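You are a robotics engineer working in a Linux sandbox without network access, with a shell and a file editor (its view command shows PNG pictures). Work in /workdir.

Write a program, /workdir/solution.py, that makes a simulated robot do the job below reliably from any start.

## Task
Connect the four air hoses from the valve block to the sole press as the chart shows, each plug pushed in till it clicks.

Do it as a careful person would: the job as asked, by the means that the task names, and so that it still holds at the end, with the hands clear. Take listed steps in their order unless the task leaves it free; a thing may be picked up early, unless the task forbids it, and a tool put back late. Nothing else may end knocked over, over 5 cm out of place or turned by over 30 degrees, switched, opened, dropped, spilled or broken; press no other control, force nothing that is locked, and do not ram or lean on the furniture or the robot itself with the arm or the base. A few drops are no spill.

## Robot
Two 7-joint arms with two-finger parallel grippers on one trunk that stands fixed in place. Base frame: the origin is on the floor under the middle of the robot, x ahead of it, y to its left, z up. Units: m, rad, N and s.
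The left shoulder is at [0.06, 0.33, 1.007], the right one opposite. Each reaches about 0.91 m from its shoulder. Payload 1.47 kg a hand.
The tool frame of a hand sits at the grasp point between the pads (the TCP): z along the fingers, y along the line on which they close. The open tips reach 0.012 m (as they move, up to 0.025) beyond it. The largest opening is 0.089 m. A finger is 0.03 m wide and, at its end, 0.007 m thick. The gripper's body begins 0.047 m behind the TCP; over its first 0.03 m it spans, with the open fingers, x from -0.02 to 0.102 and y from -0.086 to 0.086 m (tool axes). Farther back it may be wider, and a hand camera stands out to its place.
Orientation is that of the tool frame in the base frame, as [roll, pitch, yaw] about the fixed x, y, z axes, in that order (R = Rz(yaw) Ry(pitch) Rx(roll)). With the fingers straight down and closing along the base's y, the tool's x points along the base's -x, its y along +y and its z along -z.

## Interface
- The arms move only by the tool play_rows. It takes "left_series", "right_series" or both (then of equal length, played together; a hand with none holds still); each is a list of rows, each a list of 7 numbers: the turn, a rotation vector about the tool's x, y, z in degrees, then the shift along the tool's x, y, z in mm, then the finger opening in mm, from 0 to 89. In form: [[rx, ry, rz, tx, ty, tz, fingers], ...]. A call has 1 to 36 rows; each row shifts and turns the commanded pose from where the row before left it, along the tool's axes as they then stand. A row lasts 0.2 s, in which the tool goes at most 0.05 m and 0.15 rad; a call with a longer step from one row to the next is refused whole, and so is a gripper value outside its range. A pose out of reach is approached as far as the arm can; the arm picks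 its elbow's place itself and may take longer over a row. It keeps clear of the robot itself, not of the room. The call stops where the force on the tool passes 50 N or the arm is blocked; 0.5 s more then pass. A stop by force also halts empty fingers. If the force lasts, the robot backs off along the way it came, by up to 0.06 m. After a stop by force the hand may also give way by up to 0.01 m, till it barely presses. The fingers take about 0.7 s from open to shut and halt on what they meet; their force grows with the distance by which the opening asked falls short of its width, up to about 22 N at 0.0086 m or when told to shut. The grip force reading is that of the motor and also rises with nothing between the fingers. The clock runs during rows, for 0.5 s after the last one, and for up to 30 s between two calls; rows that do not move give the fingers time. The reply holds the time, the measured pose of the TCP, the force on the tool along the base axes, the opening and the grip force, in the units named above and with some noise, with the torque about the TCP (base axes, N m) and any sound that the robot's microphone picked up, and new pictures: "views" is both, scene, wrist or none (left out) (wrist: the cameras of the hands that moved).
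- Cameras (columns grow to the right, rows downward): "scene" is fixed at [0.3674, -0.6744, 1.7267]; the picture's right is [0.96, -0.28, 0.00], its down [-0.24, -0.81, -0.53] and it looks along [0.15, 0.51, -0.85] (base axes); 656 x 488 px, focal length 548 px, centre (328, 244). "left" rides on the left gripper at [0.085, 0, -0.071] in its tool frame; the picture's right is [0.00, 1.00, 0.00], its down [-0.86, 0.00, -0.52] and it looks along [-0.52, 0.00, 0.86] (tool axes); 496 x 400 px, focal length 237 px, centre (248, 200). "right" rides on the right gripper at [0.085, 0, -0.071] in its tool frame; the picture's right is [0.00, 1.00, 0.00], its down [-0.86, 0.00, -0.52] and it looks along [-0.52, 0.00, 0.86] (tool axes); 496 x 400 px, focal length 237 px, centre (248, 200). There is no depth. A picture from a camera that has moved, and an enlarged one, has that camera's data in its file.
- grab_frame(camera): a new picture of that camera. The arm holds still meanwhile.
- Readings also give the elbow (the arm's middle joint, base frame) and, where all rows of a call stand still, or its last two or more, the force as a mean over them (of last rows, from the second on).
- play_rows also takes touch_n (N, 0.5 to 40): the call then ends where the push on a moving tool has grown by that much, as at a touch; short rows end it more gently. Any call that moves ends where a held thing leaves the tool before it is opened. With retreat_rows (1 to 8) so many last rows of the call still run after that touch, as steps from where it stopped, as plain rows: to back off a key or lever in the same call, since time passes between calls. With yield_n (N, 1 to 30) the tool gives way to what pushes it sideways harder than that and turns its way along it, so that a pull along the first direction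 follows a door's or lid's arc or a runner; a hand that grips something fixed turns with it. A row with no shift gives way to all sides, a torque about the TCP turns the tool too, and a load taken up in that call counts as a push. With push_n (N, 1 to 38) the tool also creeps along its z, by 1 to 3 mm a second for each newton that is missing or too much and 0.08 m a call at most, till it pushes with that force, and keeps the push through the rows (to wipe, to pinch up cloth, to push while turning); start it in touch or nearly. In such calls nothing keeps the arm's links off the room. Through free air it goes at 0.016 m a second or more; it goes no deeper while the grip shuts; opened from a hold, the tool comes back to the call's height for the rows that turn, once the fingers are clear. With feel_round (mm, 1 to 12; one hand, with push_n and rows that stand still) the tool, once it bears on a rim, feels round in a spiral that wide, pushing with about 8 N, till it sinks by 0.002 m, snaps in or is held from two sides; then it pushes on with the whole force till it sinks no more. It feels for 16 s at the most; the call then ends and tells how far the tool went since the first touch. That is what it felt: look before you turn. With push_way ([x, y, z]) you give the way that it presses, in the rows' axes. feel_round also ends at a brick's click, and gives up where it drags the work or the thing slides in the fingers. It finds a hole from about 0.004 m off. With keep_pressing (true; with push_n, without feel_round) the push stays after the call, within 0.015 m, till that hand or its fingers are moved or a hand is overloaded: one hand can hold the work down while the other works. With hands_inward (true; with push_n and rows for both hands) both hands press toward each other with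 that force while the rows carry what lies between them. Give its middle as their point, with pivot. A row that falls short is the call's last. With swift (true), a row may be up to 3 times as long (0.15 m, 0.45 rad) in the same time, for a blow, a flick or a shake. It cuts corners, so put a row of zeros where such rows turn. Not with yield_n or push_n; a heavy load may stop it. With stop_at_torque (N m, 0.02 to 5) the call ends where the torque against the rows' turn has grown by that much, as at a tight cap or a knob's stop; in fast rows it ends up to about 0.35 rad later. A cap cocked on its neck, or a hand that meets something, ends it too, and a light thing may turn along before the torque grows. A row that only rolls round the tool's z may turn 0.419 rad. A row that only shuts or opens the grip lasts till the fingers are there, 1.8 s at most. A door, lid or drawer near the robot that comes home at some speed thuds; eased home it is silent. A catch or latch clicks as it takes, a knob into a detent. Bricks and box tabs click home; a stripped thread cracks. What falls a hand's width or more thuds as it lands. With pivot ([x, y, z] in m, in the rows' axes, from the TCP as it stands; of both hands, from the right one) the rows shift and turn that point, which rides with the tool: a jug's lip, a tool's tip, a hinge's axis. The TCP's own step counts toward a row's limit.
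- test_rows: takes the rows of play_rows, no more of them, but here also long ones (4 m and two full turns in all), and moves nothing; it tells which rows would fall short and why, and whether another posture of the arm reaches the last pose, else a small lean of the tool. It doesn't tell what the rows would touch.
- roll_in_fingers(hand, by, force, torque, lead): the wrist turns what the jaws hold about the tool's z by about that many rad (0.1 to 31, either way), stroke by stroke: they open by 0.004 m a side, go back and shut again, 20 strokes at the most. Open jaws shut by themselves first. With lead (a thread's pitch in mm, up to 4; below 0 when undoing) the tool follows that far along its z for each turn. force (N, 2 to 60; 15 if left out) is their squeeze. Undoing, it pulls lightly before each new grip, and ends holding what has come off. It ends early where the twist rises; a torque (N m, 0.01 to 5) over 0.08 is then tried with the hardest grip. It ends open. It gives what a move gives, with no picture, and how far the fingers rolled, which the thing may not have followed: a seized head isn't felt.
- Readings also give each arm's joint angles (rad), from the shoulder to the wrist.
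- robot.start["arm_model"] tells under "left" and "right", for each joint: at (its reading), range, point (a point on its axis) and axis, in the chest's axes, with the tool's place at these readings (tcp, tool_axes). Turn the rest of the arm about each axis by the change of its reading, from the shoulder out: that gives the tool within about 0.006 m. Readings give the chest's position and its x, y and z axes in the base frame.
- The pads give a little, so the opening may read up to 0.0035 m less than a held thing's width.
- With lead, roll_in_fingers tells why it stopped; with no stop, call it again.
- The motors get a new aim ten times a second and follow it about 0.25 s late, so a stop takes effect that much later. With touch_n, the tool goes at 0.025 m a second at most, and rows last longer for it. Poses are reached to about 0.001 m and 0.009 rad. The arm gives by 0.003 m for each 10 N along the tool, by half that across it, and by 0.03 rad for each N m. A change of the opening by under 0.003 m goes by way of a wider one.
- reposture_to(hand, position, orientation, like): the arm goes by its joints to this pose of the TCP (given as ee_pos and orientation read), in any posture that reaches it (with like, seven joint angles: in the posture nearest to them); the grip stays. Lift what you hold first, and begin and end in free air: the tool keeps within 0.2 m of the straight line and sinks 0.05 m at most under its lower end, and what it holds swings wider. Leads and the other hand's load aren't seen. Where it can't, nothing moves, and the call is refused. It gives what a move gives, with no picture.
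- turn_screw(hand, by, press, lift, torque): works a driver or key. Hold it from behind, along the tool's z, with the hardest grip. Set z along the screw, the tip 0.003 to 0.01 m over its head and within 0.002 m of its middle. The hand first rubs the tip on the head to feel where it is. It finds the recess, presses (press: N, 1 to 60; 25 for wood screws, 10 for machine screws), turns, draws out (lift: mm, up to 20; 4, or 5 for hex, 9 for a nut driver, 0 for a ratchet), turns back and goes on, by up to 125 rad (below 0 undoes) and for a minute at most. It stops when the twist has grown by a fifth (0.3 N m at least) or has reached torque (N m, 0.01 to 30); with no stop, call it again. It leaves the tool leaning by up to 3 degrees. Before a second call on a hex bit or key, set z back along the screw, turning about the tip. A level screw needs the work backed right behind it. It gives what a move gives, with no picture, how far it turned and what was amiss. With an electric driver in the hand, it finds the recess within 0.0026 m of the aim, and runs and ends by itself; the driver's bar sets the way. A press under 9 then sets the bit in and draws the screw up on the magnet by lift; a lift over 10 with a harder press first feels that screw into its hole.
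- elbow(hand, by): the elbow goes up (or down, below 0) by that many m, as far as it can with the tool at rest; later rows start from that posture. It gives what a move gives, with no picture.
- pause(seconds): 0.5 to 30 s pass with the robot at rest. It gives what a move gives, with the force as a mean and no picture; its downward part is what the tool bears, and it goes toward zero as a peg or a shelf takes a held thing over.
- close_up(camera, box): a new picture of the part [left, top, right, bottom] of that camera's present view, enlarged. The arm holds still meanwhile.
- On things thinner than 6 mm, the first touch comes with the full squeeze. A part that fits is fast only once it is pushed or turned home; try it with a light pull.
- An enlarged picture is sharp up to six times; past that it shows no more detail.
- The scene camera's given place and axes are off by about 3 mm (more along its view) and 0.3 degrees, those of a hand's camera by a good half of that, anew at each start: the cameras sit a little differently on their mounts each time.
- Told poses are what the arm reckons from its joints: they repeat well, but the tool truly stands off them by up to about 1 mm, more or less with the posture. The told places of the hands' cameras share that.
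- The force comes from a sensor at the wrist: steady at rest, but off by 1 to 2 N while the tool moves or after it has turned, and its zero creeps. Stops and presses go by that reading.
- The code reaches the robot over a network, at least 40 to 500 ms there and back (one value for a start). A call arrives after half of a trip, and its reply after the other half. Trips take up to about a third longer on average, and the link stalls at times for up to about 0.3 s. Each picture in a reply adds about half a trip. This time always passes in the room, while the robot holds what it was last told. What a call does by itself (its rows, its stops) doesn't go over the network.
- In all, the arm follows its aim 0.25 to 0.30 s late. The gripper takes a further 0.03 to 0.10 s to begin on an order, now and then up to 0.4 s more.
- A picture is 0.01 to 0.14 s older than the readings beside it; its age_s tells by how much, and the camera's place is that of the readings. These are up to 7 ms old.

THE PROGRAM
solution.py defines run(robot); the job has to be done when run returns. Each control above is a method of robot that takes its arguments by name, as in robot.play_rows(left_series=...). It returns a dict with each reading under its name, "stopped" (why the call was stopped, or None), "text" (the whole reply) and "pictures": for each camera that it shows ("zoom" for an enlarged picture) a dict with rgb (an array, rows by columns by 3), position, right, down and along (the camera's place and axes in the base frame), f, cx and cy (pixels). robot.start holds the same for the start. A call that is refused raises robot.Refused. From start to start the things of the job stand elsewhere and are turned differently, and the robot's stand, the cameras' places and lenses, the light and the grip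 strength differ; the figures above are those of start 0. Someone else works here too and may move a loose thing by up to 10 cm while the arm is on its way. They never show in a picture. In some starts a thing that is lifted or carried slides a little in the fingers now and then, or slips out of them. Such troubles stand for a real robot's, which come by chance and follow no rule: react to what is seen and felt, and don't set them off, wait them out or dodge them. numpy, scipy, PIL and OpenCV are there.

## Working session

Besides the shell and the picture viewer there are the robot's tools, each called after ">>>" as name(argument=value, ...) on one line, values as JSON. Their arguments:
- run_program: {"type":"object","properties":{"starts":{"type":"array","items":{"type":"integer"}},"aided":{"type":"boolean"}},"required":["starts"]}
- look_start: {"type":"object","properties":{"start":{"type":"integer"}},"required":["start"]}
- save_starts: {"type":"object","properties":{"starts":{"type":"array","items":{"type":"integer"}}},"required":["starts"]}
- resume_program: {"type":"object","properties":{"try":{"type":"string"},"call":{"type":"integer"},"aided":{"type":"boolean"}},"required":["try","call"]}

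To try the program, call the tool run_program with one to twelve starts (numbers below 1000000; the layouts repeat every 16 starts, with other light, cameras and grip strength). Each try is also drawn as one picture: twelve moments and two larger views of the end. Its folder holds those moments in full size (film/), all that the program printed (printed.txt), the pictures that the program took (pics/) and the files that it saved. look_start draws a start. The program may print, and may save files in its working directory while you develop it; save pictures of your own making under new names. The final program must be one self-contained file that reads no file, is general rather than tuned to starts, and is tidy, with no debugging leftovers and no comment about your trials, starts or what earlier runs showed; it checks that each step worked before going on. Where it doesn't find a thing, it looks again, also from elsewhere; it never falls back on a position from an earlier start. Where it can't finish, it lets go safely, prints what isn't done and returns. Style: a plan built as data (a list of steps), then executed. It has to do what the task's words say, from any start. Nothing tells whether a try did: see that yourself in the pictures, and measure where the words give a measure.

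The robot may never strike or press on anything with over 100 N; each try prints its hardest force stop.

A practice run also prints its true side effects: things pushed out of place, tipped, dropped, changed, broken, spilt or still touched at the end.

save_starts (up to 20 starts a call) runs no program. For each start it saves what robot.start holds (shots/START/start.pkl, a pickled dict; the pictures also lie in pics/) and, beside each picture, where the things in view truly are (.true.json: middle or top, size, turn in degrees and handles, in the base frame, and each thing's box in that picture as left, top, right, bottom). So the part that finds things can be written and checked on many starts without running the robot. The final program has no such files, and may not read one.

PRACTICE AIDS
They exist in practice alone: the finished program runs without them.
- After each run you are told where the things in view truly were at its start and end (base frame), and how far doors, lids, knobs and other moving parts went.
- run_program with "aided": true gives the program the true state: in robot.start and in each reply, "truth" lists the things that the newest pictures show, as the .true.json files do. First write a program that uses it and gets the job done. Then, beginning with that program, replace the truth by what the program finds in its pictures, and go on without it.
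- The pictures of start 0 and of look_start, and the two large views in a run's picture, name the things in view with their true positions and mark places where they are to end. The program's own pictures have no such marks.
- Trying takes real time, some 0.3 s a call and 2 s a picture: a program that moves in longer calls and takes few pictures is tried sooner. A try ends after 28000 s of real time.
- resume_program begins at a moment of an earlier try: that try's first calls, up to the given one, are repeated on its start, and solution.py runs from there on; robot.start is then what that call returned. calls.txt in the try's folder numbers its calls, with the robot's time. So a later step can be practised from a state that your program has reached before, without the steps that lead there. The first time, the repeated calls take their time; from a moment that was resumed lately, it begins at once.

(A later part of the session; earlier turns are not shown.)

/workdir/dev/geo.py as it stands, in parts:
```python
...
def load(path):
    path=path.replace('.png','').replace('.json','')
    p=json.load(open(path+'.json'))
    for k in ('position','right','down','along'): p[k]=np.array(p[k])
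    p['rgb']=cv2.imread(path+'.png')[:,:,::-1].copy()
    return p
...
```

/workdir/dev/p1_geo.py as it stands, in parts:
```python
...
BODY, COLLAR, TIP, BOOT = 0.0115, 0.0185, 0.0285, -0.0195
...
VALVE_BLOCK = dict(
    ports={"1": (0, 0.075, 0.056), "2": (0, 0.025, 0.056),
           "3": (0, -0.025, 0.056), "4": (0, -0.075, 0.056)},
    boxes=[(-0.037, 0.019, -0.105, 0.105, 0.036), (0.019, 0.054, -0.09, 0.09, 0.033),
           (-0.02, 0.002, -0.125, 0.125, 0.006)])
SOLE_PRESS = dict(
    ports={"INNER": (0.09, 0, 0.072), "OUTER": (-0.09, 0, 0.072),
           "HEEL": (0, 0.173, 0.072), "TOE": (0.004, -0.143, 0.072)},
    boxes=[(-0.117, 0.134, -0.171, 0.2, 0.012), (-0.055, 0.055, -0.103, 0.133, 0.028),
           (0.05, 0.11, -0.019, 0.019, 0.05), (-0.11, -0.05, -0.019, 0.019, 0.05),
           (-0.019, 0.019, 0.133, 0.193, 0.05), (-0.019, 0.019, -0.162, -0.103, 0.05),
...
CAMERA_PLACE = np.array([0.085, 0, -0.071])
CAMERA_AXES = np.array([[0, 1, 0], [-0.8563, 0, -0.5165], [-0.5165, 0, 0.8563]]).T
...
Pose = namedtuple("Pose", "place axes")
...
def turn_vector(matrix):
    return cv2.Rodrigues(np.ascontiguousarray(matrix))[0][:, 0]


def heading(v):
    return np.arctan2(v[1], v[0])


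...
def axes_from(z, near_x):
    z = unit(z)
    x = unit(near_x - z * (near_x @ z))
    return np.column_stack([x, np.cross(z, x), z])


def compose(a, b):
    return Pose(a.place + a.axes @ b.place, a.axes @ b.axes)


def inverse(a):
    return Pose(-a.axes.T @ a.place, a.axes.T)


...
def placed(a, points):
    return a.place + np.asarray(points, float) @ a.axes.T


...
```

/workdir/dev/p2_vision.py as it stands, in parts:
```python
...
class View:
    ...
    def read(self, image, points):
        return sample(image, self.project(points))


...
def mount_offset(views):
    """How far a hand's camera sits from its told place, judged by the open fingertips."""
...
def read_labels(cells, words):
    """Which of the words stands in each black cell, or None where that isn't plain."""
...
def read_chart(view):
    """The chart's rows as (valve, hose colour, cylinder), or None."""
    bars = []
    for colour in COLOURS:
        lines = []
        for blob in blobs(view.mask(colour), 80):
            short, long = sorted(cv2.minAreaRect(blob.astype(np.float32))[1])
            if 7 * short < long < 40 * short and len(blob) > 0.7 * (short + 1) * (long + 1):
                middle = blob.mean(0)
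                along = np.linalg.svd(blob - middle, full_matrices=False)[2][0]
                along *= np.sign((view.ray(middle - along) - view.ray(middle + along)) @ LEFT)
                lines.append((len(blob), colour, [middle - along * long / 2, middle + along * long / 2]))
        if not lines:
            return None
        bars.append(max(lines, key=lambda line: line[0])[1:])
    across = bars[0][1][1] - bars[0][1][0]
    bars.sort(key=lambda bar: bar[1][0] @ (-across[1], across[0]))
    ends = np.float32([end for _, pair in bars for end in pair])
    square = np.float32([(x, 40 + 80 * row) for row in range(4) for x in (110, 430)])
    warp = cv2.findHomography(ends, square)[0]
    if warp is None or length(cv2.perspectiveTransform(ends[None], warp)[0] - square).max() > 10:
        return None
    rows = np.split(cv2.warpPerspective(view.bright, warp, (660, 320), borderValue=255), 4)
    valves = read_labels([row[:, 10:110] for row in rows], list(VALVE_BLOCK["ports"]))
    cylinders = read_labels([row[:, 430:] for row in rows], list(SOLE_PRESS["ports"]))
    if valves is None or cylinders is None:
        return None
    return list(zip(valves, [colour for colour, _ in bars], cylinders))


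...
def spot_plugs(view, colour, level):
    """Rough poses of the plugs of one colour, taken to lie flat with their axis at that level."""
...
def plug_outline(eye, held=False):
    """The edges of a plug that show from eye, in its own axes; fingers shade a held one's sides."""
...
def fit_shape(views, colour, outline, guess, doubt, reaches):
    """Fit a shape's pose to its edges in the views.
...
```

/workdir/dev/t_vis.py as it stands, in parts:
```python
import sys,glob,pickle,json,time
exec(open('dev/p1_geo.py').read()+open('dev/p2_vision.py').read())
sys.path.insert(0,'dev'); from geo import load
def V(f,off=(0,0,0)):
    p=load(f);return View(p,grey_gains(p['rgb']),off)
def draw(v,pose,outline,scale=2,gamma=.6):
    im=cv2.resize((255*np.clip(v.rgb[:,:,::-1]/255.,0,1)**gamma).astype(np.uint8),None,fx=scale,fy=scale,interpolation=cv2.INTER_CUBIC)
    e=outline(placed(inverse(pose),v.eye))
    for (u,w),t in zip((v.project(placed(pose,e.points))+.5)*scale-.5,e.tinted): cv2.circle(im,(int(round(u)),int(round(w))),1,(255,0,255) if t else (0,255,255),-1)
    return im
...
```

View /tmp/w.png

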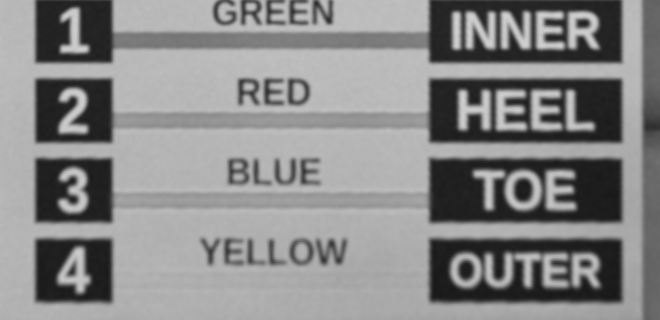

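```bash
cd /workdir; python - <<'E'
s=open('dev/p2_vision.py').read()
s=s.replace("(x, 40 + 80 * row)","(x, 50 + 80 * row)")
s=s.replace('''    valves = read_labels([row[:, 10:110] for row in rows], list(VALVE_BLOCK["ports"]))
    cylinders = read_labels([row[:, 430:] for row in rows], list(SOLE_PRESS["ports"]))
    if valves is None or cylinders is None:
        return None
    return list(zip(valves, [colour for colour, _ in bars], cylinders))''','''    cylinders = read_labels([row[:, 430:635] for row in rows], list(SOLE_PRESS["ports"]))
    return cylinders and list(zip(VALVE_BLOCK["ports"], [colour for colour, _ in bars], cylinders))''')
s=s.replace('''"""The chart's rows as (valve, hose colour, cylinder), or None."""''','''"""The chart's rows, one for each valve in turn, as (valve, hose colour, cylinder), or None."""''')
open('dev/p2_vision.py','w').write(s)
E
time python dev/t_vis.py; cat runs/008_start0/printed.txt | cut -c1-220 | head -60; python -c "import cv2;print(cv2.__version__)"
```

```text
0 0.662,0.173 0.717,-0.183 1gI2rH3bT4yO | 0.663,0.168 - 1gI2rH3bT4yO | 0.659,0.166 0.712,-0.190 -
1 0.654,0.109 0.708,-0.246 1gI2rH3bT4yO | 0.661,0.118 - 1gI2rH3bT4yO | 0.658,0.121 0.714,-0.234 -
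2 0.564,0.253 0.622,-0.107 1gI2rH3bT4yO | 0.562,0.266 - 1gI2rH3bT4yO | 0.561,0.272 0.618,-0.087 -
3 0.649,0.313 0.705,-0.040 1gI2rH3bT4yO | 0.660,0.319 0.709,-0.035 1gI2rH3bT4yO | 0.663,0.320 0.715,-0.035 -
4 0.605,0.218 0.659,-0.136 1gI2rH3bT4yO | 0.608,0.220 - - | 0.607,0.220 0.662,-0.136 -
5 0.549,0.313 0.600,-0.039 1gI2rH3bT4yO | 0.564,0.317 0.615,-0.041 1gI2rH3bT4yO | 0.556,0.316 0.613,-0.039 -
6 0.647,0.209 0.705,-0.144 1gI2rH3bT4yO | 0.662,0.220 0.714,-0.140 1gI2rH3bT4yO | 0.665,0.222 0.721,-0.138 -
7 0.612,0.208 0.665,-0.148 1gI2rH3bT4yO | 0.609,0.219 - 1gI2rH3bT4yO | 0.609,0.218 0.664,-0.140 -
8 0.654,0.172 0.709,-0.177 1gI2rH3bT4yO | 0.663,0.165 0.717,-0.193 - | 0.662,0.170 0.716,-0.188 -
9 0.597,0.197 0.653,-0.153 1gI2rH3bT4yO | 0.614,0.219 0.668,-0.140 - | 0.609,0.216 0.665,-0.140 -
10 0.646,0.116 0.697,-0.236 1gI2rH3bT4yO | 0.663,0.116 - - | 0.661,0.118 0.715,-0.240 -
11 0.655,0.264 0.708,-0.090 1gI2rH3bT4yO | 0.665,0.269 0.716,-0.092 - | 0.662,0.275 0.718,-0.088 -
12 0.596,0.274 0.649,-0.074 1gI2rH3bT4yO | 0.611,0.267 - 1gI2rH3bT4yO | 0.609,0.270 0.668,-0.090 -
13 0.603,0.318 0.658,-0.035 1gI2rH3bT4yO | 0.610,0.315 0.663,-0.042 1gI2rH3bT4yO | 0.608,0.321 0.662,-0.036 -
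14 0.603,0.113 0.658,-0.241 1gI2rH3bT4yO | 0.613,0.117 0.669,-0.242 1gI2rH3bT4yO | 0.612,0.121 0.665,-0.236 -
15 - 0.662,-0.186 - | 0.612,0.168 0.664,-0.188 1gI2rH3bT4yO | 0.610,0.167 0.663,-0.191 -
16 0.654,0.154 0.709,-0.197 1gI2rH3bT4yO | 0.665,0.167 - 1gI2rH3bT4yO | 0.660,0.167 0.715,-0.190 -
17 0.664,0.113 0.720,-0.241 1gI2rH3bT4yO | 0.662,0.119 - 1gI2rH3bT4yO | 0.665,0.128 0.719,-0.232 -
18 0.551,0.251 0.606,-0.100 1gI2rH3bT4yO | 0.562,0.268 - 1gI2rH3bT4yO | 0.561,0.275 0.616,-0.086 -
19 0.656,0.308 0.711,-0.046 - | 0.660,0.319 0.709,-0.036 1gI2rH3bT4yO | 0.657,0.322 0.715,-0.037 1gI2rH3bT4yO
20 -0.172,-0.191 0.666,-0.145 - | 0.609,0.217 - 1gI2rH3bO4yT | 0.610,0.223 0.666,-0.138 -
21 0.565,0.320 0.620,-0.036 1gI2rH3bT4yO | 0.559,0.314 0.615,-0.044 1gI2rH3bT4yO | 0.559,0.320 0.614,-0.036 -
22 0.652,0.219 0.706,-0.135 1gI2rH3bT4yO | 0.659,0.218 - 1gI2rH3bT4yO | 0.656,0.221 0.710,-0.136 -
23 - 0.665,-0.142 1gI2rH3bT4yO | 0.616,0.218 - 1gI2rH3bT4yO | 0.612,0.213 0.663,-0.142 -
24 - 0.710,-0.196 - | 0.660,0.168 - 1gI2rH3bT4yO | 0.662,0.173 0.715,-0.188 -
25 - 0.665,-0.141 - | 0.612,0.216 0.663,-0.142 - | 0.611,0.219 0.665,-0.138 -
26 0.656,0.120 0.711,-0.235 - | 0.661,0.117 0.716,-0.240 - | 0.661,0.124 0.719,-0.236 -
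27 0.647,0.261 0.704,-0.092 1gI2rH3bT4yO | 0.661,0.267 - 1gI2rH3bT4yO | 0.661,0.274 0.714,-0.085 -
28 0.603,0.262 0.657,-0.091 1gI2rH3bT4yO | 0.613,0.267 - - | 0.610,0.273 0.665,-0.087 -
29 0.599,0.318 0.655,-0.031 1gI2rH3bT4yO | 0.613,0.317 0.665,-0.044 - | 0.611,0.328 0.666,-0.033 -
30 0.612,0.107 0.667,-0.243 1gI2rH3bT4yO | 0.609,0.119 - 1gI2rH3bT4yO | 0.610,0.117 0.660,-0.241 -
31 0.607,0.148 0.664,-0.201 - | 0.610,0.169 0.664,-0.187 1gI2rH3bT4yO | 0.610,0.171 0.665,-0.188 -
48 0.649,0.164 0.703,-0.188 1gI2rH3bT4yO | 0.660,0.170 - 1gI2rH3bT4yO | 0.661,0.163 0.715,-0.191 -
64 0.658,0.155 0.714,-0.197 - | 0.662,0.167 - 1gI2rH3bT4yO | 0.663,0.177 0.721,-0.182 -
[-0.0002 -0.0005  0.0042] [ 0.001  -0.0009 -0.0016] None [ 0.001  -0.0009 -0.0016]
[('1', 'green', 'INNER'), ('2', 'red', 'HEEL'), ('3', 'blue', 'TOE'), ('4', 'yellow', 'OUTER')] [('1', 'green', 'INNER'), ('2', 'red', 'HEEL'), ('3', 'blue', 'TOE'), ('4', 'yellow', 'OUTER')]
016_zoom [0.6538 0.1643 0.7413] -0.004408042417871958 [np.float32(0.87), np.float32(0.88), np.float32(0.88), np.float32(0.87)]
015_left [0.6535 0.1645 0.7397] -0.0034304811258475975 [np.float32(0.42), np.float32(0.43), np.float32(0.42), np.float32(0.39)]
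008_zoom [ 0.7096 -0.1897  0.7404] -0.0027184596187239556 [np.float32(0.8), np.float32(0.81), np.float32(0.79), np.float32(0.79)]
007_right [ 0.7096 -0.1897  0.7404] -0.002718457808234501 [np.float32(0.57), np.float32(0.57), np.float32(0.53), np.float32(0.53)]
002_left green [([0.474, 0.357, 0.747], 84)]
002_left red [([0.565, 0.293, 0.747], 92), ([0.564, -0.091, 0.747], 100)]
002_left blue [([0.532, 0.285, 0.747], 76)]
002_left yellow [([0.506, -0.079, 0.747], 92)]
005_right green [([0.552, -0.14, 0.747], -96)]
005_right red [([0.566, -0.083, 0.747], -91)]
005_right blue [([0.457, -0.284, 0.747], -100)]
005_right yellow [([0.538, -0.473, 0.747], -84), ([0.506, -0.063, 0.747], 92)]
like [-0.3266 -0.7951 -0.0151  2.5235  0.2493  0.9222 -0.429 ]
repo err [ 0.2136 -0.0522  0.1998] [ 0.      0.0032 -0.0021] left 3.1 [0.4141, 0.4154, 1.0956] F [-2.0, -1.1, -1.4] w 0.0887 0.0 q [-0.332, -0.791, -0.01, 2.52, 0.255, 0.927, -0.435] None {}
like [-0.3261 -0.7945 -0.0149  2.5234  0.2495  0.9219 -0.4288]
repo err [-0.6864 -0.4478  0.6998] [ 0.0032 -0.0029  0.0002] right 6.3 [0.4132, -0.4159, 1.0961] F [-0.5, 0.2, 0.1] w 0.0887 0.0 q [-0.339, -0.798, -0.009, 2.524, 0.262, 0.925, -0.438] None {}
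go err [ 0.2136  0.8    -2.5013] [-0.0014  0.0038 -0.0038] right 9.1 [0.6041, -0.1492, 1.0128] F [-0.2, -0.1, -0.3] w 0.0887 0.0 q [-0.504, 0.01, 0.867, 2.094, -0.372, 0.56, 0.634] None {}
go err [ 0.3348 -1.1     0.8833] [0.0003 0.0025 0.0076] right 12.2 [0.5142, -0.2011, 0.8304] F [0.1, -0.1, 0.0] w 0.0887 0.0 q [-0.536, 0.588, 0.873, 2.766, -2.89, 1.623, 2.723] None {}
go err [-2.0864  1.0522  0.2998] [-0.0003 -0.0058 -0.0039] right 15.5 [0.4118, -0.4144, 1.0957] F [0.3, -0.2, -0.1] w 0.0887 0.0 q [-0.527, -0.314, 0.054, 2.005, -2.794, -0.993, 2.564] None {}
go err [ 0.5136  0.3    -0.4013] [-0.0031 -0.0003  0.0041] left 17.9 [0.5644, 0.1603, 1.0149] F [-2.0, -1.3, -1.1] w 0.0887 0.1 q [-0.545, -0.211, 0.883, 2.251, -0.051, 0.515, 0.414] None {}
go err [-0.1907  0.033  -0.0493] [0.0029 0.0018 0.0003] left 19.9 [0.6071, 0.0922, 1.0429] F [-1.7, -1.1, -0.9] w 0.0887 0.0 q [-1.18, -0.62, 1.491, 2.356, -0.284, -0.227, 1.018] None {}
go err [1.7136 0.3    0.0987] [ 0.0048 -0.0053 -0.0061] left 23.5 [0.4406, 0.3643, 0.7954] F [-1.8, -1.0, -1.6] w 0.0887 0.0 q [-2.178, -0.297, 1.827, 2.873, -0.883, -0.557, 0.656] None {}
go err [-0.1864  0.2     0.1987] [-0.0014 -0.0002 -0.0028] left 25.6 [0.3887, 0.3642, 0.7955] F [-2.2, -1.1, -1.5] w 0.0887 0.1 q [-2.014, -0.958, 1.593, 2.937, -1.105, -1.159, 1.082] None {}
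go err [-0.0864 -0.7     0.1987] [-0.0031 -0.0003  0.0071] left 26.8 [0.4388, 0.3133, 0.7955] F [-2.0, -1.5, -1.6] w 0.0887 0.1 q [-1.829, -0.935, 1.609, 2.782, -1.129, -0.972, 1.377] None {}
go err [-0.0864  0.9    -0.5013] [-0.0014 -0.0002 -0.0028] left 28.3 [0.4138, 0.4149, 0.7948] F [-1.4, -1.0, -1.4] w 0.0887 0.0 q [-2.292, -0.96, 1.676, 2.786, -1.155, -1.199, 1.014] None {}
go err [ 1.3 -1.  -0.5] [0.0086 0.003  0.001 ] left 30.5 [0.5013, 0.249, 0.9495] F [-1.8, -0.9, -1.4] w 0.0276 0.0 q [-2.169, -0.993, 1.609, 1.569, -2.157, -1.538, 2.567] None {}
like [ 0.0439  0.56    0.0537  2.169   1.8698  2.0041 -2.688 ]
Traceback (most recent call last):
  File "solution.py", line 98, in run
    repo(b,'right',*lookat(A([.5,-.15,1.05]),A([.5,.25,1.05]),-UP)); b.snap('right'); b.snap('right',A([.52,.25,1.04]),2.4)
    ~~~~^^^^^^^^^^^^^^^^^^^^^^^^^^^^^^^^^^^^^^^^^^^^^^^^^^^^^^^^^^^
  File "solution.py", line 81, in repo
    b.r=b.robot.reposture_to(hand=h,position=[float(x) for x in p],orientation=[float(x) for x in Rot.from_matrix(R).as_euler('xyz')],like=[float(x) for x in q])
        ~~~~~~~~~~~~~~~~~~~~^^^^^^^^^^^^^^^^^^^^^^^^^^^^^^^^^^^^^^^^^^^^^^^^^^^^^^^^^^^^^^^^^^^^^^^^^^^^^^^^^^^^^^^^^^^^^^^^^^^^^^^^^^^^^^^^^^^^^^^^^^^^^^^^^^^^^
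Refused: it found no way there; nothing moved
4.12.0
real	0m7.400s
user	0m7.649s
sys	0m0.292s
```

```bash
cd /workdir; cat > /tmp/a.py <<'E'
import sys; sys.path.insert(0,'dev')
from t_vis import *
P='runs/008_start0/pics/'
L=[V(P+n) for n in('000_left','002_left','015_left')]
ol=mount_offset(L)
T=json.load(open('shots/0/pics/000_scene.true.json'))
T=T if isinstance(T,list) else T['things']
print([t for t in T if t['name'].startswith('green hose plug')])
ims=[];vs=[]
for n in('022','024','026','028'):
    v=V(P+n+'_zoom',ol);vs.append(v);t=time.time();g=spot_plugs(v,'green',.747);t1=time.time()
    print(n,[(p.place.round(4).tolist(),int(np.degrees(heading(p.axes[:,2])))) for p in g])
    p,s=fit_shape([v],'green',plug_outline,g[0],[.0002,.004,.004,.15,.02,.05],(.004,.002,.001))
    print('  ',p.place,np.degrees(heading(p.axes[:,2])),p.axes[2],s,t1-t,time.time()-t1)
    ims.append(draw(v,p,plug_outline,1.5))
for a,b in((0,1),(2,3),(0,2),(1,3)):
    p2,s=fit_shape([vs[a],vs[b]],'green',plug_outline,p,[.01,.004,.004,.15,.1,.2],(.004,.002,.001))
    print(a,b,p2.place,np.degrees(heading(p2.axes[:,2])),p2.axes[2],s)
cv2.imwrite('/tmp/m.png',np.vstack([np.hstack(ims[:2]),np.hstack(ims[2:])]))
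E
python /tmp/a.py; cat runs/004_start0/printed.txt | cut -c1-260
```

```text
[{'name': 'green hose plug', 'centre': [0.475, 0.364, 0.747], 'size': [0.014, 0.016, 0.048], 'yaw': -6.0, 'tilt': 90, 'foot_top_z': [0.74, 0.754], 'box': [250, 95, 257, 109]}, {'name': 'green hose plug', 'centre': [0.55, -0.151, 0.747], 'size': [0.014, 0.016, 0.048], 'yaw': -8.0, 'tilt': 90, 'foot_top_z': [0.74, 0.754], 'box': [337, 254, 348, 275]}]
022 [([0.4742, 0.3589, 0.747], 84)]
   [0.4743 0.3594 0.7479] 81.05770091686952 [ 0.9999 -0.0035  0.0133] [np.float64(1.0)] 0.02695441246032715 0.01338505744934082
024 [([0.475, 0.3591, 0.747], 84)]
   [0.4748 0.3592 0.7478] 81.35701380021916 [0.9998 0.0058 0.0207] [np.float64(1.0)] 0.030082225799560547 0.011856794357299805
026 [([0.4749, 0.3614, 0.747], 84)]
   [0.4747 0.3596 0.7474] 80.93763232449521 [ 0.9997 -0.0024  0.0233] [np.float64(0.8)] 0.024869918823242188 0.011933326721191406
028 [([0.4741, 0.3562, 0.747], 84)]
   [0.4744 0.3589 0.7475] 80.81692591352613 [ 0.9999  0.0027 -0.0152] [np.float64(1.0)] 0.02483344078063965 0.011746406555175781
0 1 [0.4744 0.3593 0.7489] 81.1672384519366 [ 1.     -0.0022  0.008 ] [np.float64(1.0), np.float64(1.0)]
2 3 [0.4745 0.3593 0.7479] 81.1110137790659 [ 1.     -0.0049  0.0037] [np.float64(0.8285714285714286), np.float64(0.8571428571428571)]
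0 2 [0.4746 0.3593 0.7481] 80.91083376652018 [0.9998 0.014  0.0127] [np.float64(0.8), np.float64(0.8428571428571429)]
1 3 [0.4744 0.3593 0.7485] 81.05408233731112 [ 1.     -0.0011  0.009 ] [np.float64(1.0), np.float64(1.0)]
like [ 0.3297 -0.0977 -0.0054  2.28   -0.8152  1.2692  2.1405]
repo err [0.4048 0.1683 0.4299] [-0.0027 -0.0022  0.0032] left 6.0 [0.4741, 0.3546, 0.9673] F [-0.6, -1.1, -0.8] w 0.0887 0.0 q [0.293, -0.096, 0.03, 2.278, -0.812, 1.267, 2.142] None {}
go err [-0.5952 -0.0317 -0.4701] [-0.0005 -0.0011 -0.0034] left 7.7 [0.4731, 0.3544, 0.8064] F [-1.0, -1.0, -1.1] w 0.0295 0.1 q [0.272, 0.243, 0.007, 2.363, -1.005, 0.979, 2.489] None {"left joints allow a turn about the tool's z of": [5.585, -0.524]}
grip left 9.1 [0.4726, 0.3545, 0.8063] F [-1.0, -0.9, -0.9] w 0.0295 0.1 q [0.271, 0.243, 0.007, 2.365, -1.005, 0.977, 2.487] None {"left joints allow a turn about the tool's z of": [5.585, -0.524]}
grip left 10.2 [0.4727, 0.3545, 0.8063] F [-0.8, -1.0, -0.8] w 0.0295 0.1 q [0.271, 0.243, 0.007, 2.365, -1.005, 0.977, 2.487] None {"left joints allow a turn about the tool's z of": [5.585, -0.524]}
 left 11.1 [0.4727, 0.3545, 0.8063] F [-1.0, -0.9, -0.9] w 0.0295 0.1 q [0.271, 0.243, 0.007, 2.365, -1.005, 0.977, 2.487] None {"left joints allow a turn about the tool's z of": [5.585, -0.524]}
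 left 11.9 [0.4736, 0.3542, 0.8063] F [-1.1, -0.9, -0.9] w 0.0295 0.1 q [0.272, 0.244, 0.007, 2.361, -1.005, 0.977, 2.487] None {"left joints allow a turn about the tool's z of": [5.585, -0.524]}
 left 12.8 [0.4727, 0.3545, 0.8063] F [-0.8, -0.8, -1.1] w 0.0295 0.1 q [0.271, 0.243, 0.007, 2.365, -1.005, 0.977, 2.489] None {"left joints allow a turn about the tool's z of": [5.585, -0.524]}
go err [ 0.5048  0.0683 -0.5701] [ 0.0094  0.0048 -0.0032] left 13.6 [0.4742, 0.3545, 0.7743] F [-0.9, -1.0, -1.1] w 0.0295 0.1 q [0.278, 0.342, -0.003, 2.337, -1.051, 0.948, 2.559] None {"left joints allow a turn about the tool's z of": [5.585, -0.524]}
go err [ 0.4048 -0.2317  7.3299] [ 0.0039  0.002  -0.0017] left 16.3 [0.4741, 0.3542, 0.7682] F [-0.3, -0.2, 0.3] w 0.0295 0.0 q [0.278, 0.36, -0.007, 2.335, -1.059, 0.934, 2.574] stopped in row 9 (left hand): the force on the tool changed by as much as was as
go err [-0.5  0.3 -0.1] [-0.0079 -0.0029 -0.0012] left 17.2 [0.4736, 0.3545, 0.7691] F [0.1, -0.2, 0.1] w 0.0295 0.0 q [0.272, 0.349, -0.009, 2.344, -1.061, 0.922, 2.574] None {"left joints allow a turn about the tool's z of": [5.585, -0.524]}
[([0.513, 0.108, 0.743], None, [[0.552, -0.129, 0.747], [0.472, 0.342, 0.747]]), ([0.475, 0.364, 0.747], 90, [0, 0]), ([0.55, -0.151, 0.747], 90, [0, 0])]
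grip left 18.6 [0.4735, 0.3546, 0.769] F [0.0, 0.0, 0.1] w 0.0161 22.0 q [0.272, 0.349, -0.009, 2.344, -1.061, 0.92, 2.576] None {"left joints allow a turn about the tool's z of": [5.585, -0.524]}
[([0.513, 0.108, 0.743], None, [[0.552, -0.129, 0.747], [0.472, 0.342, 0.747]]), ([0.475, 0.364, 0.747], 90, [0, 0]), ([0.55, -0.151, 0.747], 90, [0, 0])]
go err [0.4048 0.6683 0.2299] [ 0.0035 -0.0008  0.0034] left 19.9 [0.4741, 0.3551, 0.8471] F [0.4, 0.0, -0.3] w 0.0161 21.7 q [0.276, 0.143, 0.014, 2.36, -0.942, 1.051, 2.396] None {"left joints allow a turn about the tool's z of": [5.411, -0.698]}
[([0.508, 0.113, 0.761], None, [[0.55, -0.126, 0.747], [0.472, 0.343, 0.825]]), ([0.476, 0.364, 0.825], 91, [0, 0]), ([0.551, -0.148, 0.747], 90, [0, 0])]
go err [ 0.3038 -0.9038 -0.2569] [-0.0003 -0.0019  0.0009] left 23.8 [0.6401, 0.2527, 0.8919] F [-0.5, 0.6, 0.2] w 0.0161 22.2 q [-0.192, 0.264, 0.253, 2.129, 1.29, 0.461, 1.272] None {"left joints allow a turn about the tool's z of": [4.363, -1.745]}
[([0.579, 0.078, 0.819], None, [[0.658, 0.236, 0.92], [0.656, 0.238, 0.904]]), ([0.656, 0.238, 0.883], 1, [0, 0]), ([0.542, -0.15, 0.747], 90, [0, 0])]
go err [0.3038 0.2962 0.5431] [-0.0003 -0.0019  0.0009] left 25.2 [0.6401, 0.2539, 0.8407] F [0.0, 1.0, 0.4] w 0.0161 21.7 q [-0.204, 0.38, 0.274, 2.107, 1.443, 0.415, 1.077] None {"left joints allow a turn about the tool's z of": [6.109, -1.92]}
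like [0.3038 0.52   0.4147 2.3337 3.015  1.252  2.9817]
repo err [ 0.0356 -0.0644 -0.8171] [0.0021 0.0026 0.0032] right 32.4 [0.5061, 0.091, 0.8747] F [0.5, -0.1, -0.2] w 0.0887 0.1 q [0.274, 0.529, 0.442, 2.334, 3.005, 1.25, 2.972] None {}
[([0.567, 0.086, 0.802], None, [[0.658, 0.237, 0.874], [0.655, 0.239, 0.853]]), ([0.655, 0.239, 0.831], 1, [0, 0]), ([0.542, -0.15, 0.747], 90, [0, 0])]
```

View /tmp/m.png

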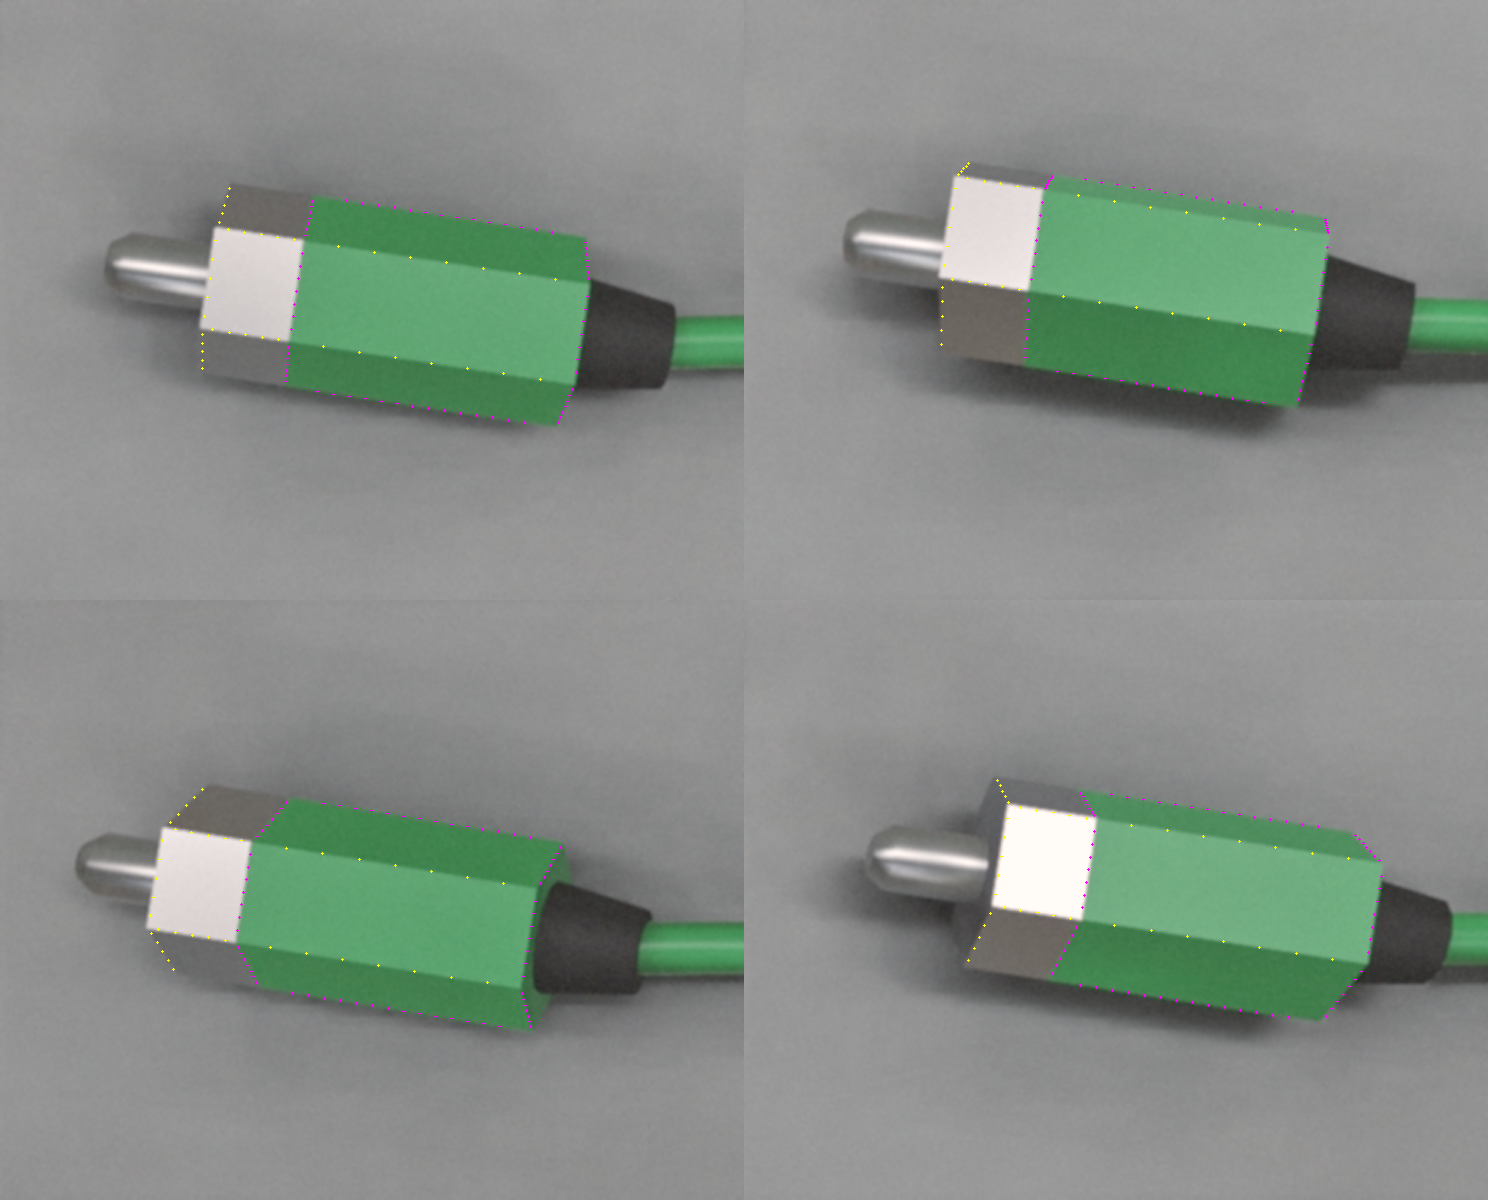

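```bash
cd /workdir; cat > /tmp/a.py <<'E'
import sys; sys.path.insert(0,'dev')
from t_vis import *
P='runs/008_start0/pics/'
L=[V(P+n) for n in('000_left','002_left','015_left')]
ol=mount_offset(L)
P='runs/004_start0/pics/'
def tool(v):
    A=v.axes@CAMERA_AXES.T;A=axes_from(A[:,2],A[:,0]);return Pose(v.eye-v.axes@ol-A@CAMERA_PLACE,A)
ims=[]
v=V(P+'005_zoom',ol);g=spot_plugs(v,'green',.747)[0]
p,s=fit_shape([v],'green',plug_outline,g,[.0002,.004,.004,.15,.02,.05],(.004,.002,.001));print(p.place,s);ims.append(draw(v,p,plug_outline,1))
v2=V(P+'013_zoom',ol)
p,s=fit_shape([v,v2],'green',plug_outline,p,[.002,.004,.004,.15,.02,.05],(.004,.002,.001));print(p.place,s);ims.append(draw(v2,p,plug_outline,1))
held=None
H=lambda e:plug_outline(e,True)
for n in('018','020','023','026','030'):
    v=V(P+n+'_zoom',ol);T=tool(v)
    if held is None: held=compose(inverse(T),p)
    q,s=fit_shape([v],'green',H,compose(T,held),[.0007,.001,.001,.03,.06,.05],(.002,.001,.001))
    h=compose(inverse(T),q)
    print(n,T.place,'centre',placed(q,[0,0,.0045]),'tip',placed(q,[0,0,TIP]),'held',h.place*1000,np.degrees(turn_vector(held.axes.T@h.axes)),s)
    im=draw(v,q,H,1)
    if n in('026','030'):
        k,s=fit_shape([v],'brass',socket_outline,Pose(np.array([.6535,.2395,.7965]),np.eye(3)),[.003,.003,.001,1e-4,1e-4,1e-4],(.003,.0015,.001));print('  socket',k.place,s)
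        ims.append(draw(v,k,socket_outline,1))
    ims.append(im)
k,s=fit_shape([V(P+n+'_zoom',ol) for n in('026','030')],'brass',socket_outline,Pose(np.array([.6535,.2395,.7965]),np.eye(3)),[.003,.003,.003,1e-4,1e-4,1e-4],(.003,.0015,.001));print('  socket',k.place,s)
cv2.imwrite('/tmp/m.png',np.vstack([np.hstack(ims[:3]),np.hstack(ims[3:6]),np.hstack(ims[6:9])]))
E
python /tmp/a.py
```

```text
[0.4741 0.359  0.7473] [np.float64(1.0)]
[0.4742 0.3592 0.7489] [np.float64(1.0), np.float64(1.0)]
018 [ 0.3745 -0.6504  1.6188] centre [0.4749 0.3637 0.749 ] tip [0.4787 0.3873 0.7494] held [-327.4074 -190.3918 1281.5873] [0. 0. 0.] [np.float64(0.0)]
020 [0.4737 0.355  0.7698] centre [ 0.3808  1.0454 -0.3746] tip [ 0.3809  1.0682 -0.3819] held [-327.4074 -190.3918 1281.5873] [0. 0. 0.] [np.float64(0.0)]
023 [0.4744 0.3549 0.8485] centre [ 0.3752  1.0574 -0.288 ] tip [ 0.3752  1.0804 -0.295 ] held [-327.4074 -190.3918 1281.5873] [0. 0. 0.] [np.float64(0.0)]
026 [0.6401 0.2528 0.8926] centre [ 1.3121 -0.6876  0.2151] tip [ 1.315  -0.6947  0.1923] held [-327.4074 -190.3918 1281.5873] [0. 0. 0.] [np.float64(0.0)]
  socket [0.6535 0.2395 0.7965] [np.float64(0.0)]
030 [0.6397 0.2537 0.8407] centre [ 1.3117 -0.686   0.1622] tip [ 1.3145 -0.6931  0.1395] held [-327.4074 -190.3918 1281.5873] [0. 0. 0.] [np.float64(0.0)]
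  socket [0.6532 0.2396 0.7972] [np.float64(0.7875)]
  socket [0.6532 0.2396 0.7972] [np.float64(0.0), np.float64(0.7875)]Traceback (most recent call last):
  File "/tmp/a.py", line 28, in <module>
    cv2.imwrite('/tmp/m.png',np.vstack([np.hstack(ims[:3]),np.hstack(ims[3:6]),np.hstack(ims[6:9])]))
                                        ~~~~~~~~~^^^^^^^^^
    return _nx.concatenate(arrs, 1, dtype=dtype, casting=casting)
           ~~~~~~~~~~~~~~~^^^^^^^^^^^^^^^^^^^^^^^^^^^^^^^^^^^^^^^
ValueError: all the input array dimensions except for the concatenation axis must match exactly, but along dimension 0, the array at index 0 has size 400 and the array at index 2 has size 488
```

View /tmp/m.png

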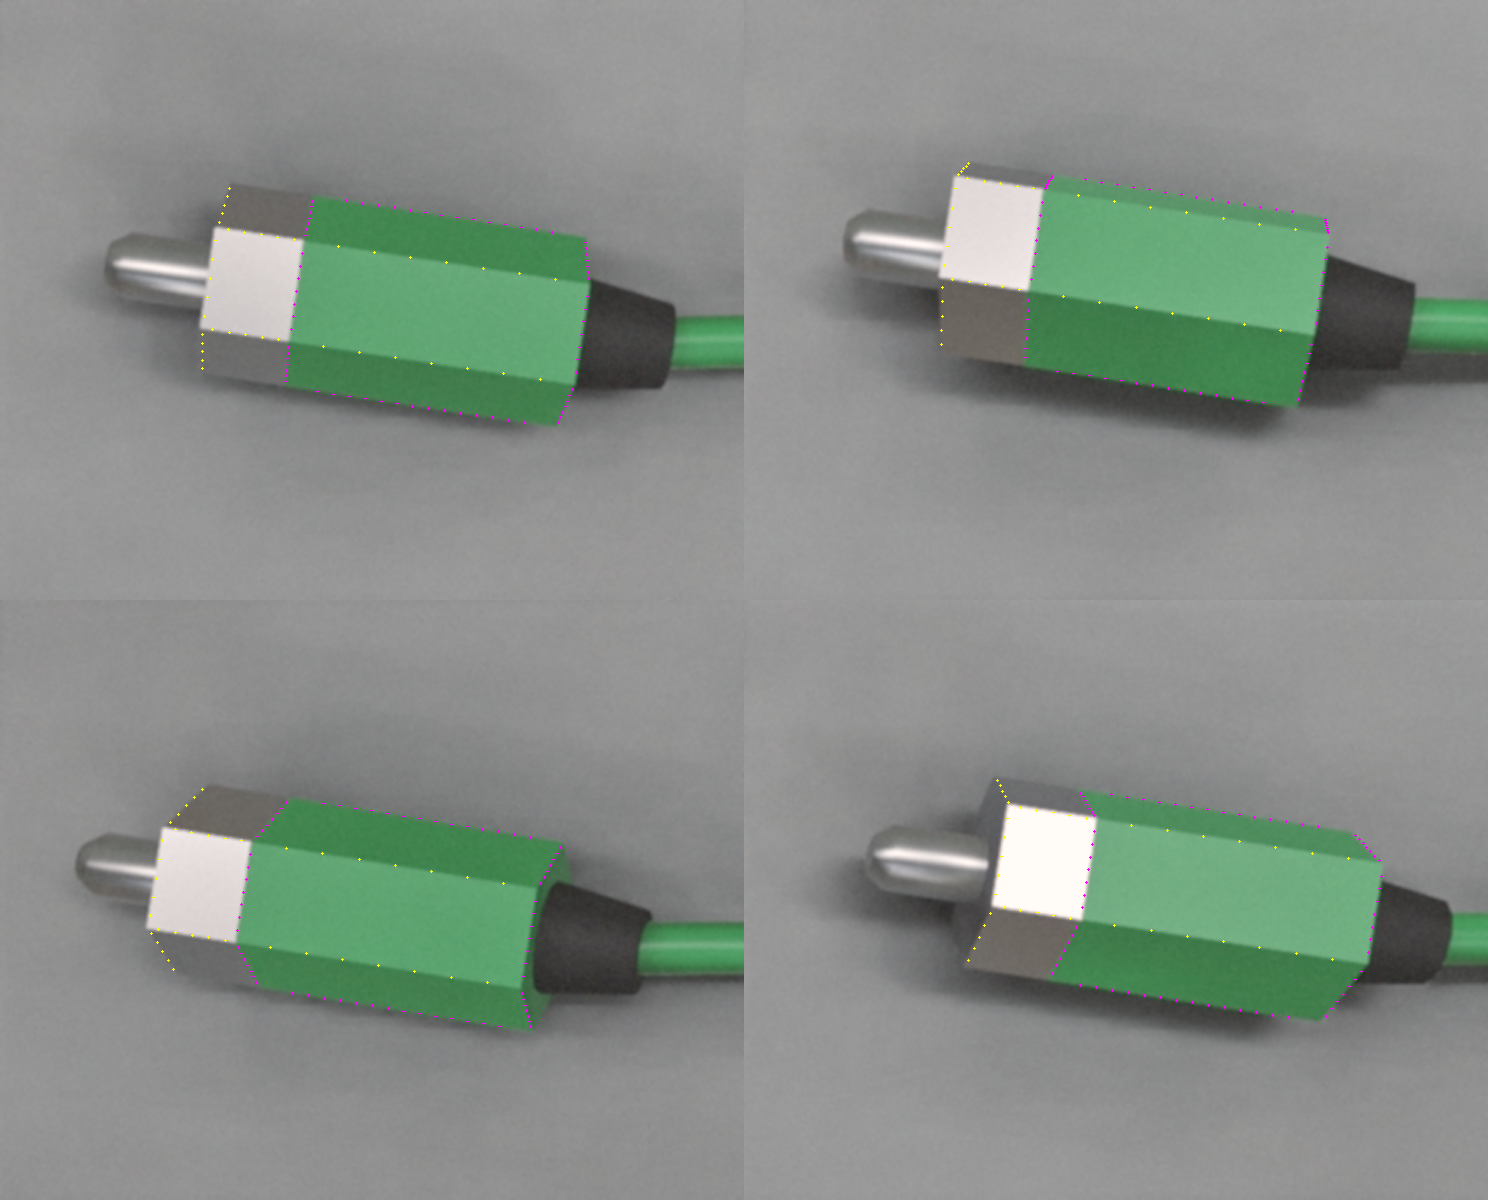

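```bash
cd /workdir; sed -i "s/in('018','020'/in('020'/; s/np.hstack(ims\[6:9\])/np.hstack(ims[6:8]+[cv2.imread(P+'029_left.png')])/" /tmp/a.py; python /tmp/a.py
```

```text
[0.4741 0.359  0.7473] [np.float64(1.0)]
[0.4742 0.3592 0.7489] [np.float64(1.0), np.float64(1.0)]
020 [0.4737 0.355  0.7698] centre [0.4749 0.3637 0.749 ] tip [0.4786 0.3874 0.7495] held [-11.6457  -0.154   17.8914] [0.3372 0.4624 0.74  ] [np.float64(1.0)]
023 [0.4744 0.3549 0.8485] centre [0.4755 0.3639 0.8271] tip [0.4791 0.3876 0.8284] held [-12.0736  -0.1684  18.4141] [0.0919 1.4538 0.6118] [np.float64(1.0)]
026 [0.6401 0.2528 0.8926] centre [0.6554 0.2373 0.8837] tip [0.6551 0.2384 0.8597] held [-12.3761  -0.205   18.6542] [0.2113 1.0798 1.5094] [np.float64(0.9285714285714286)]
  socket [0.6535 0.2395 0.7965] [np.float64(0.0)]
030 [0.6397 0.2537 0.8407] centre [0.6544 0.2391 0.832 ] tip [0.6544 0.2397 0.808 ] held [-11.7075  -0.0716  17.6933] [ 0.3324 -0.2404  0.5683] [np.float64(0.38095238095238093)]
  socket [0.6532 0.2396 0.7972] [np.float64(0.7875)]
  socket [0.6532 0.2396 0.7972] [np.float64(0.0), np.float64(0.7875)]
```

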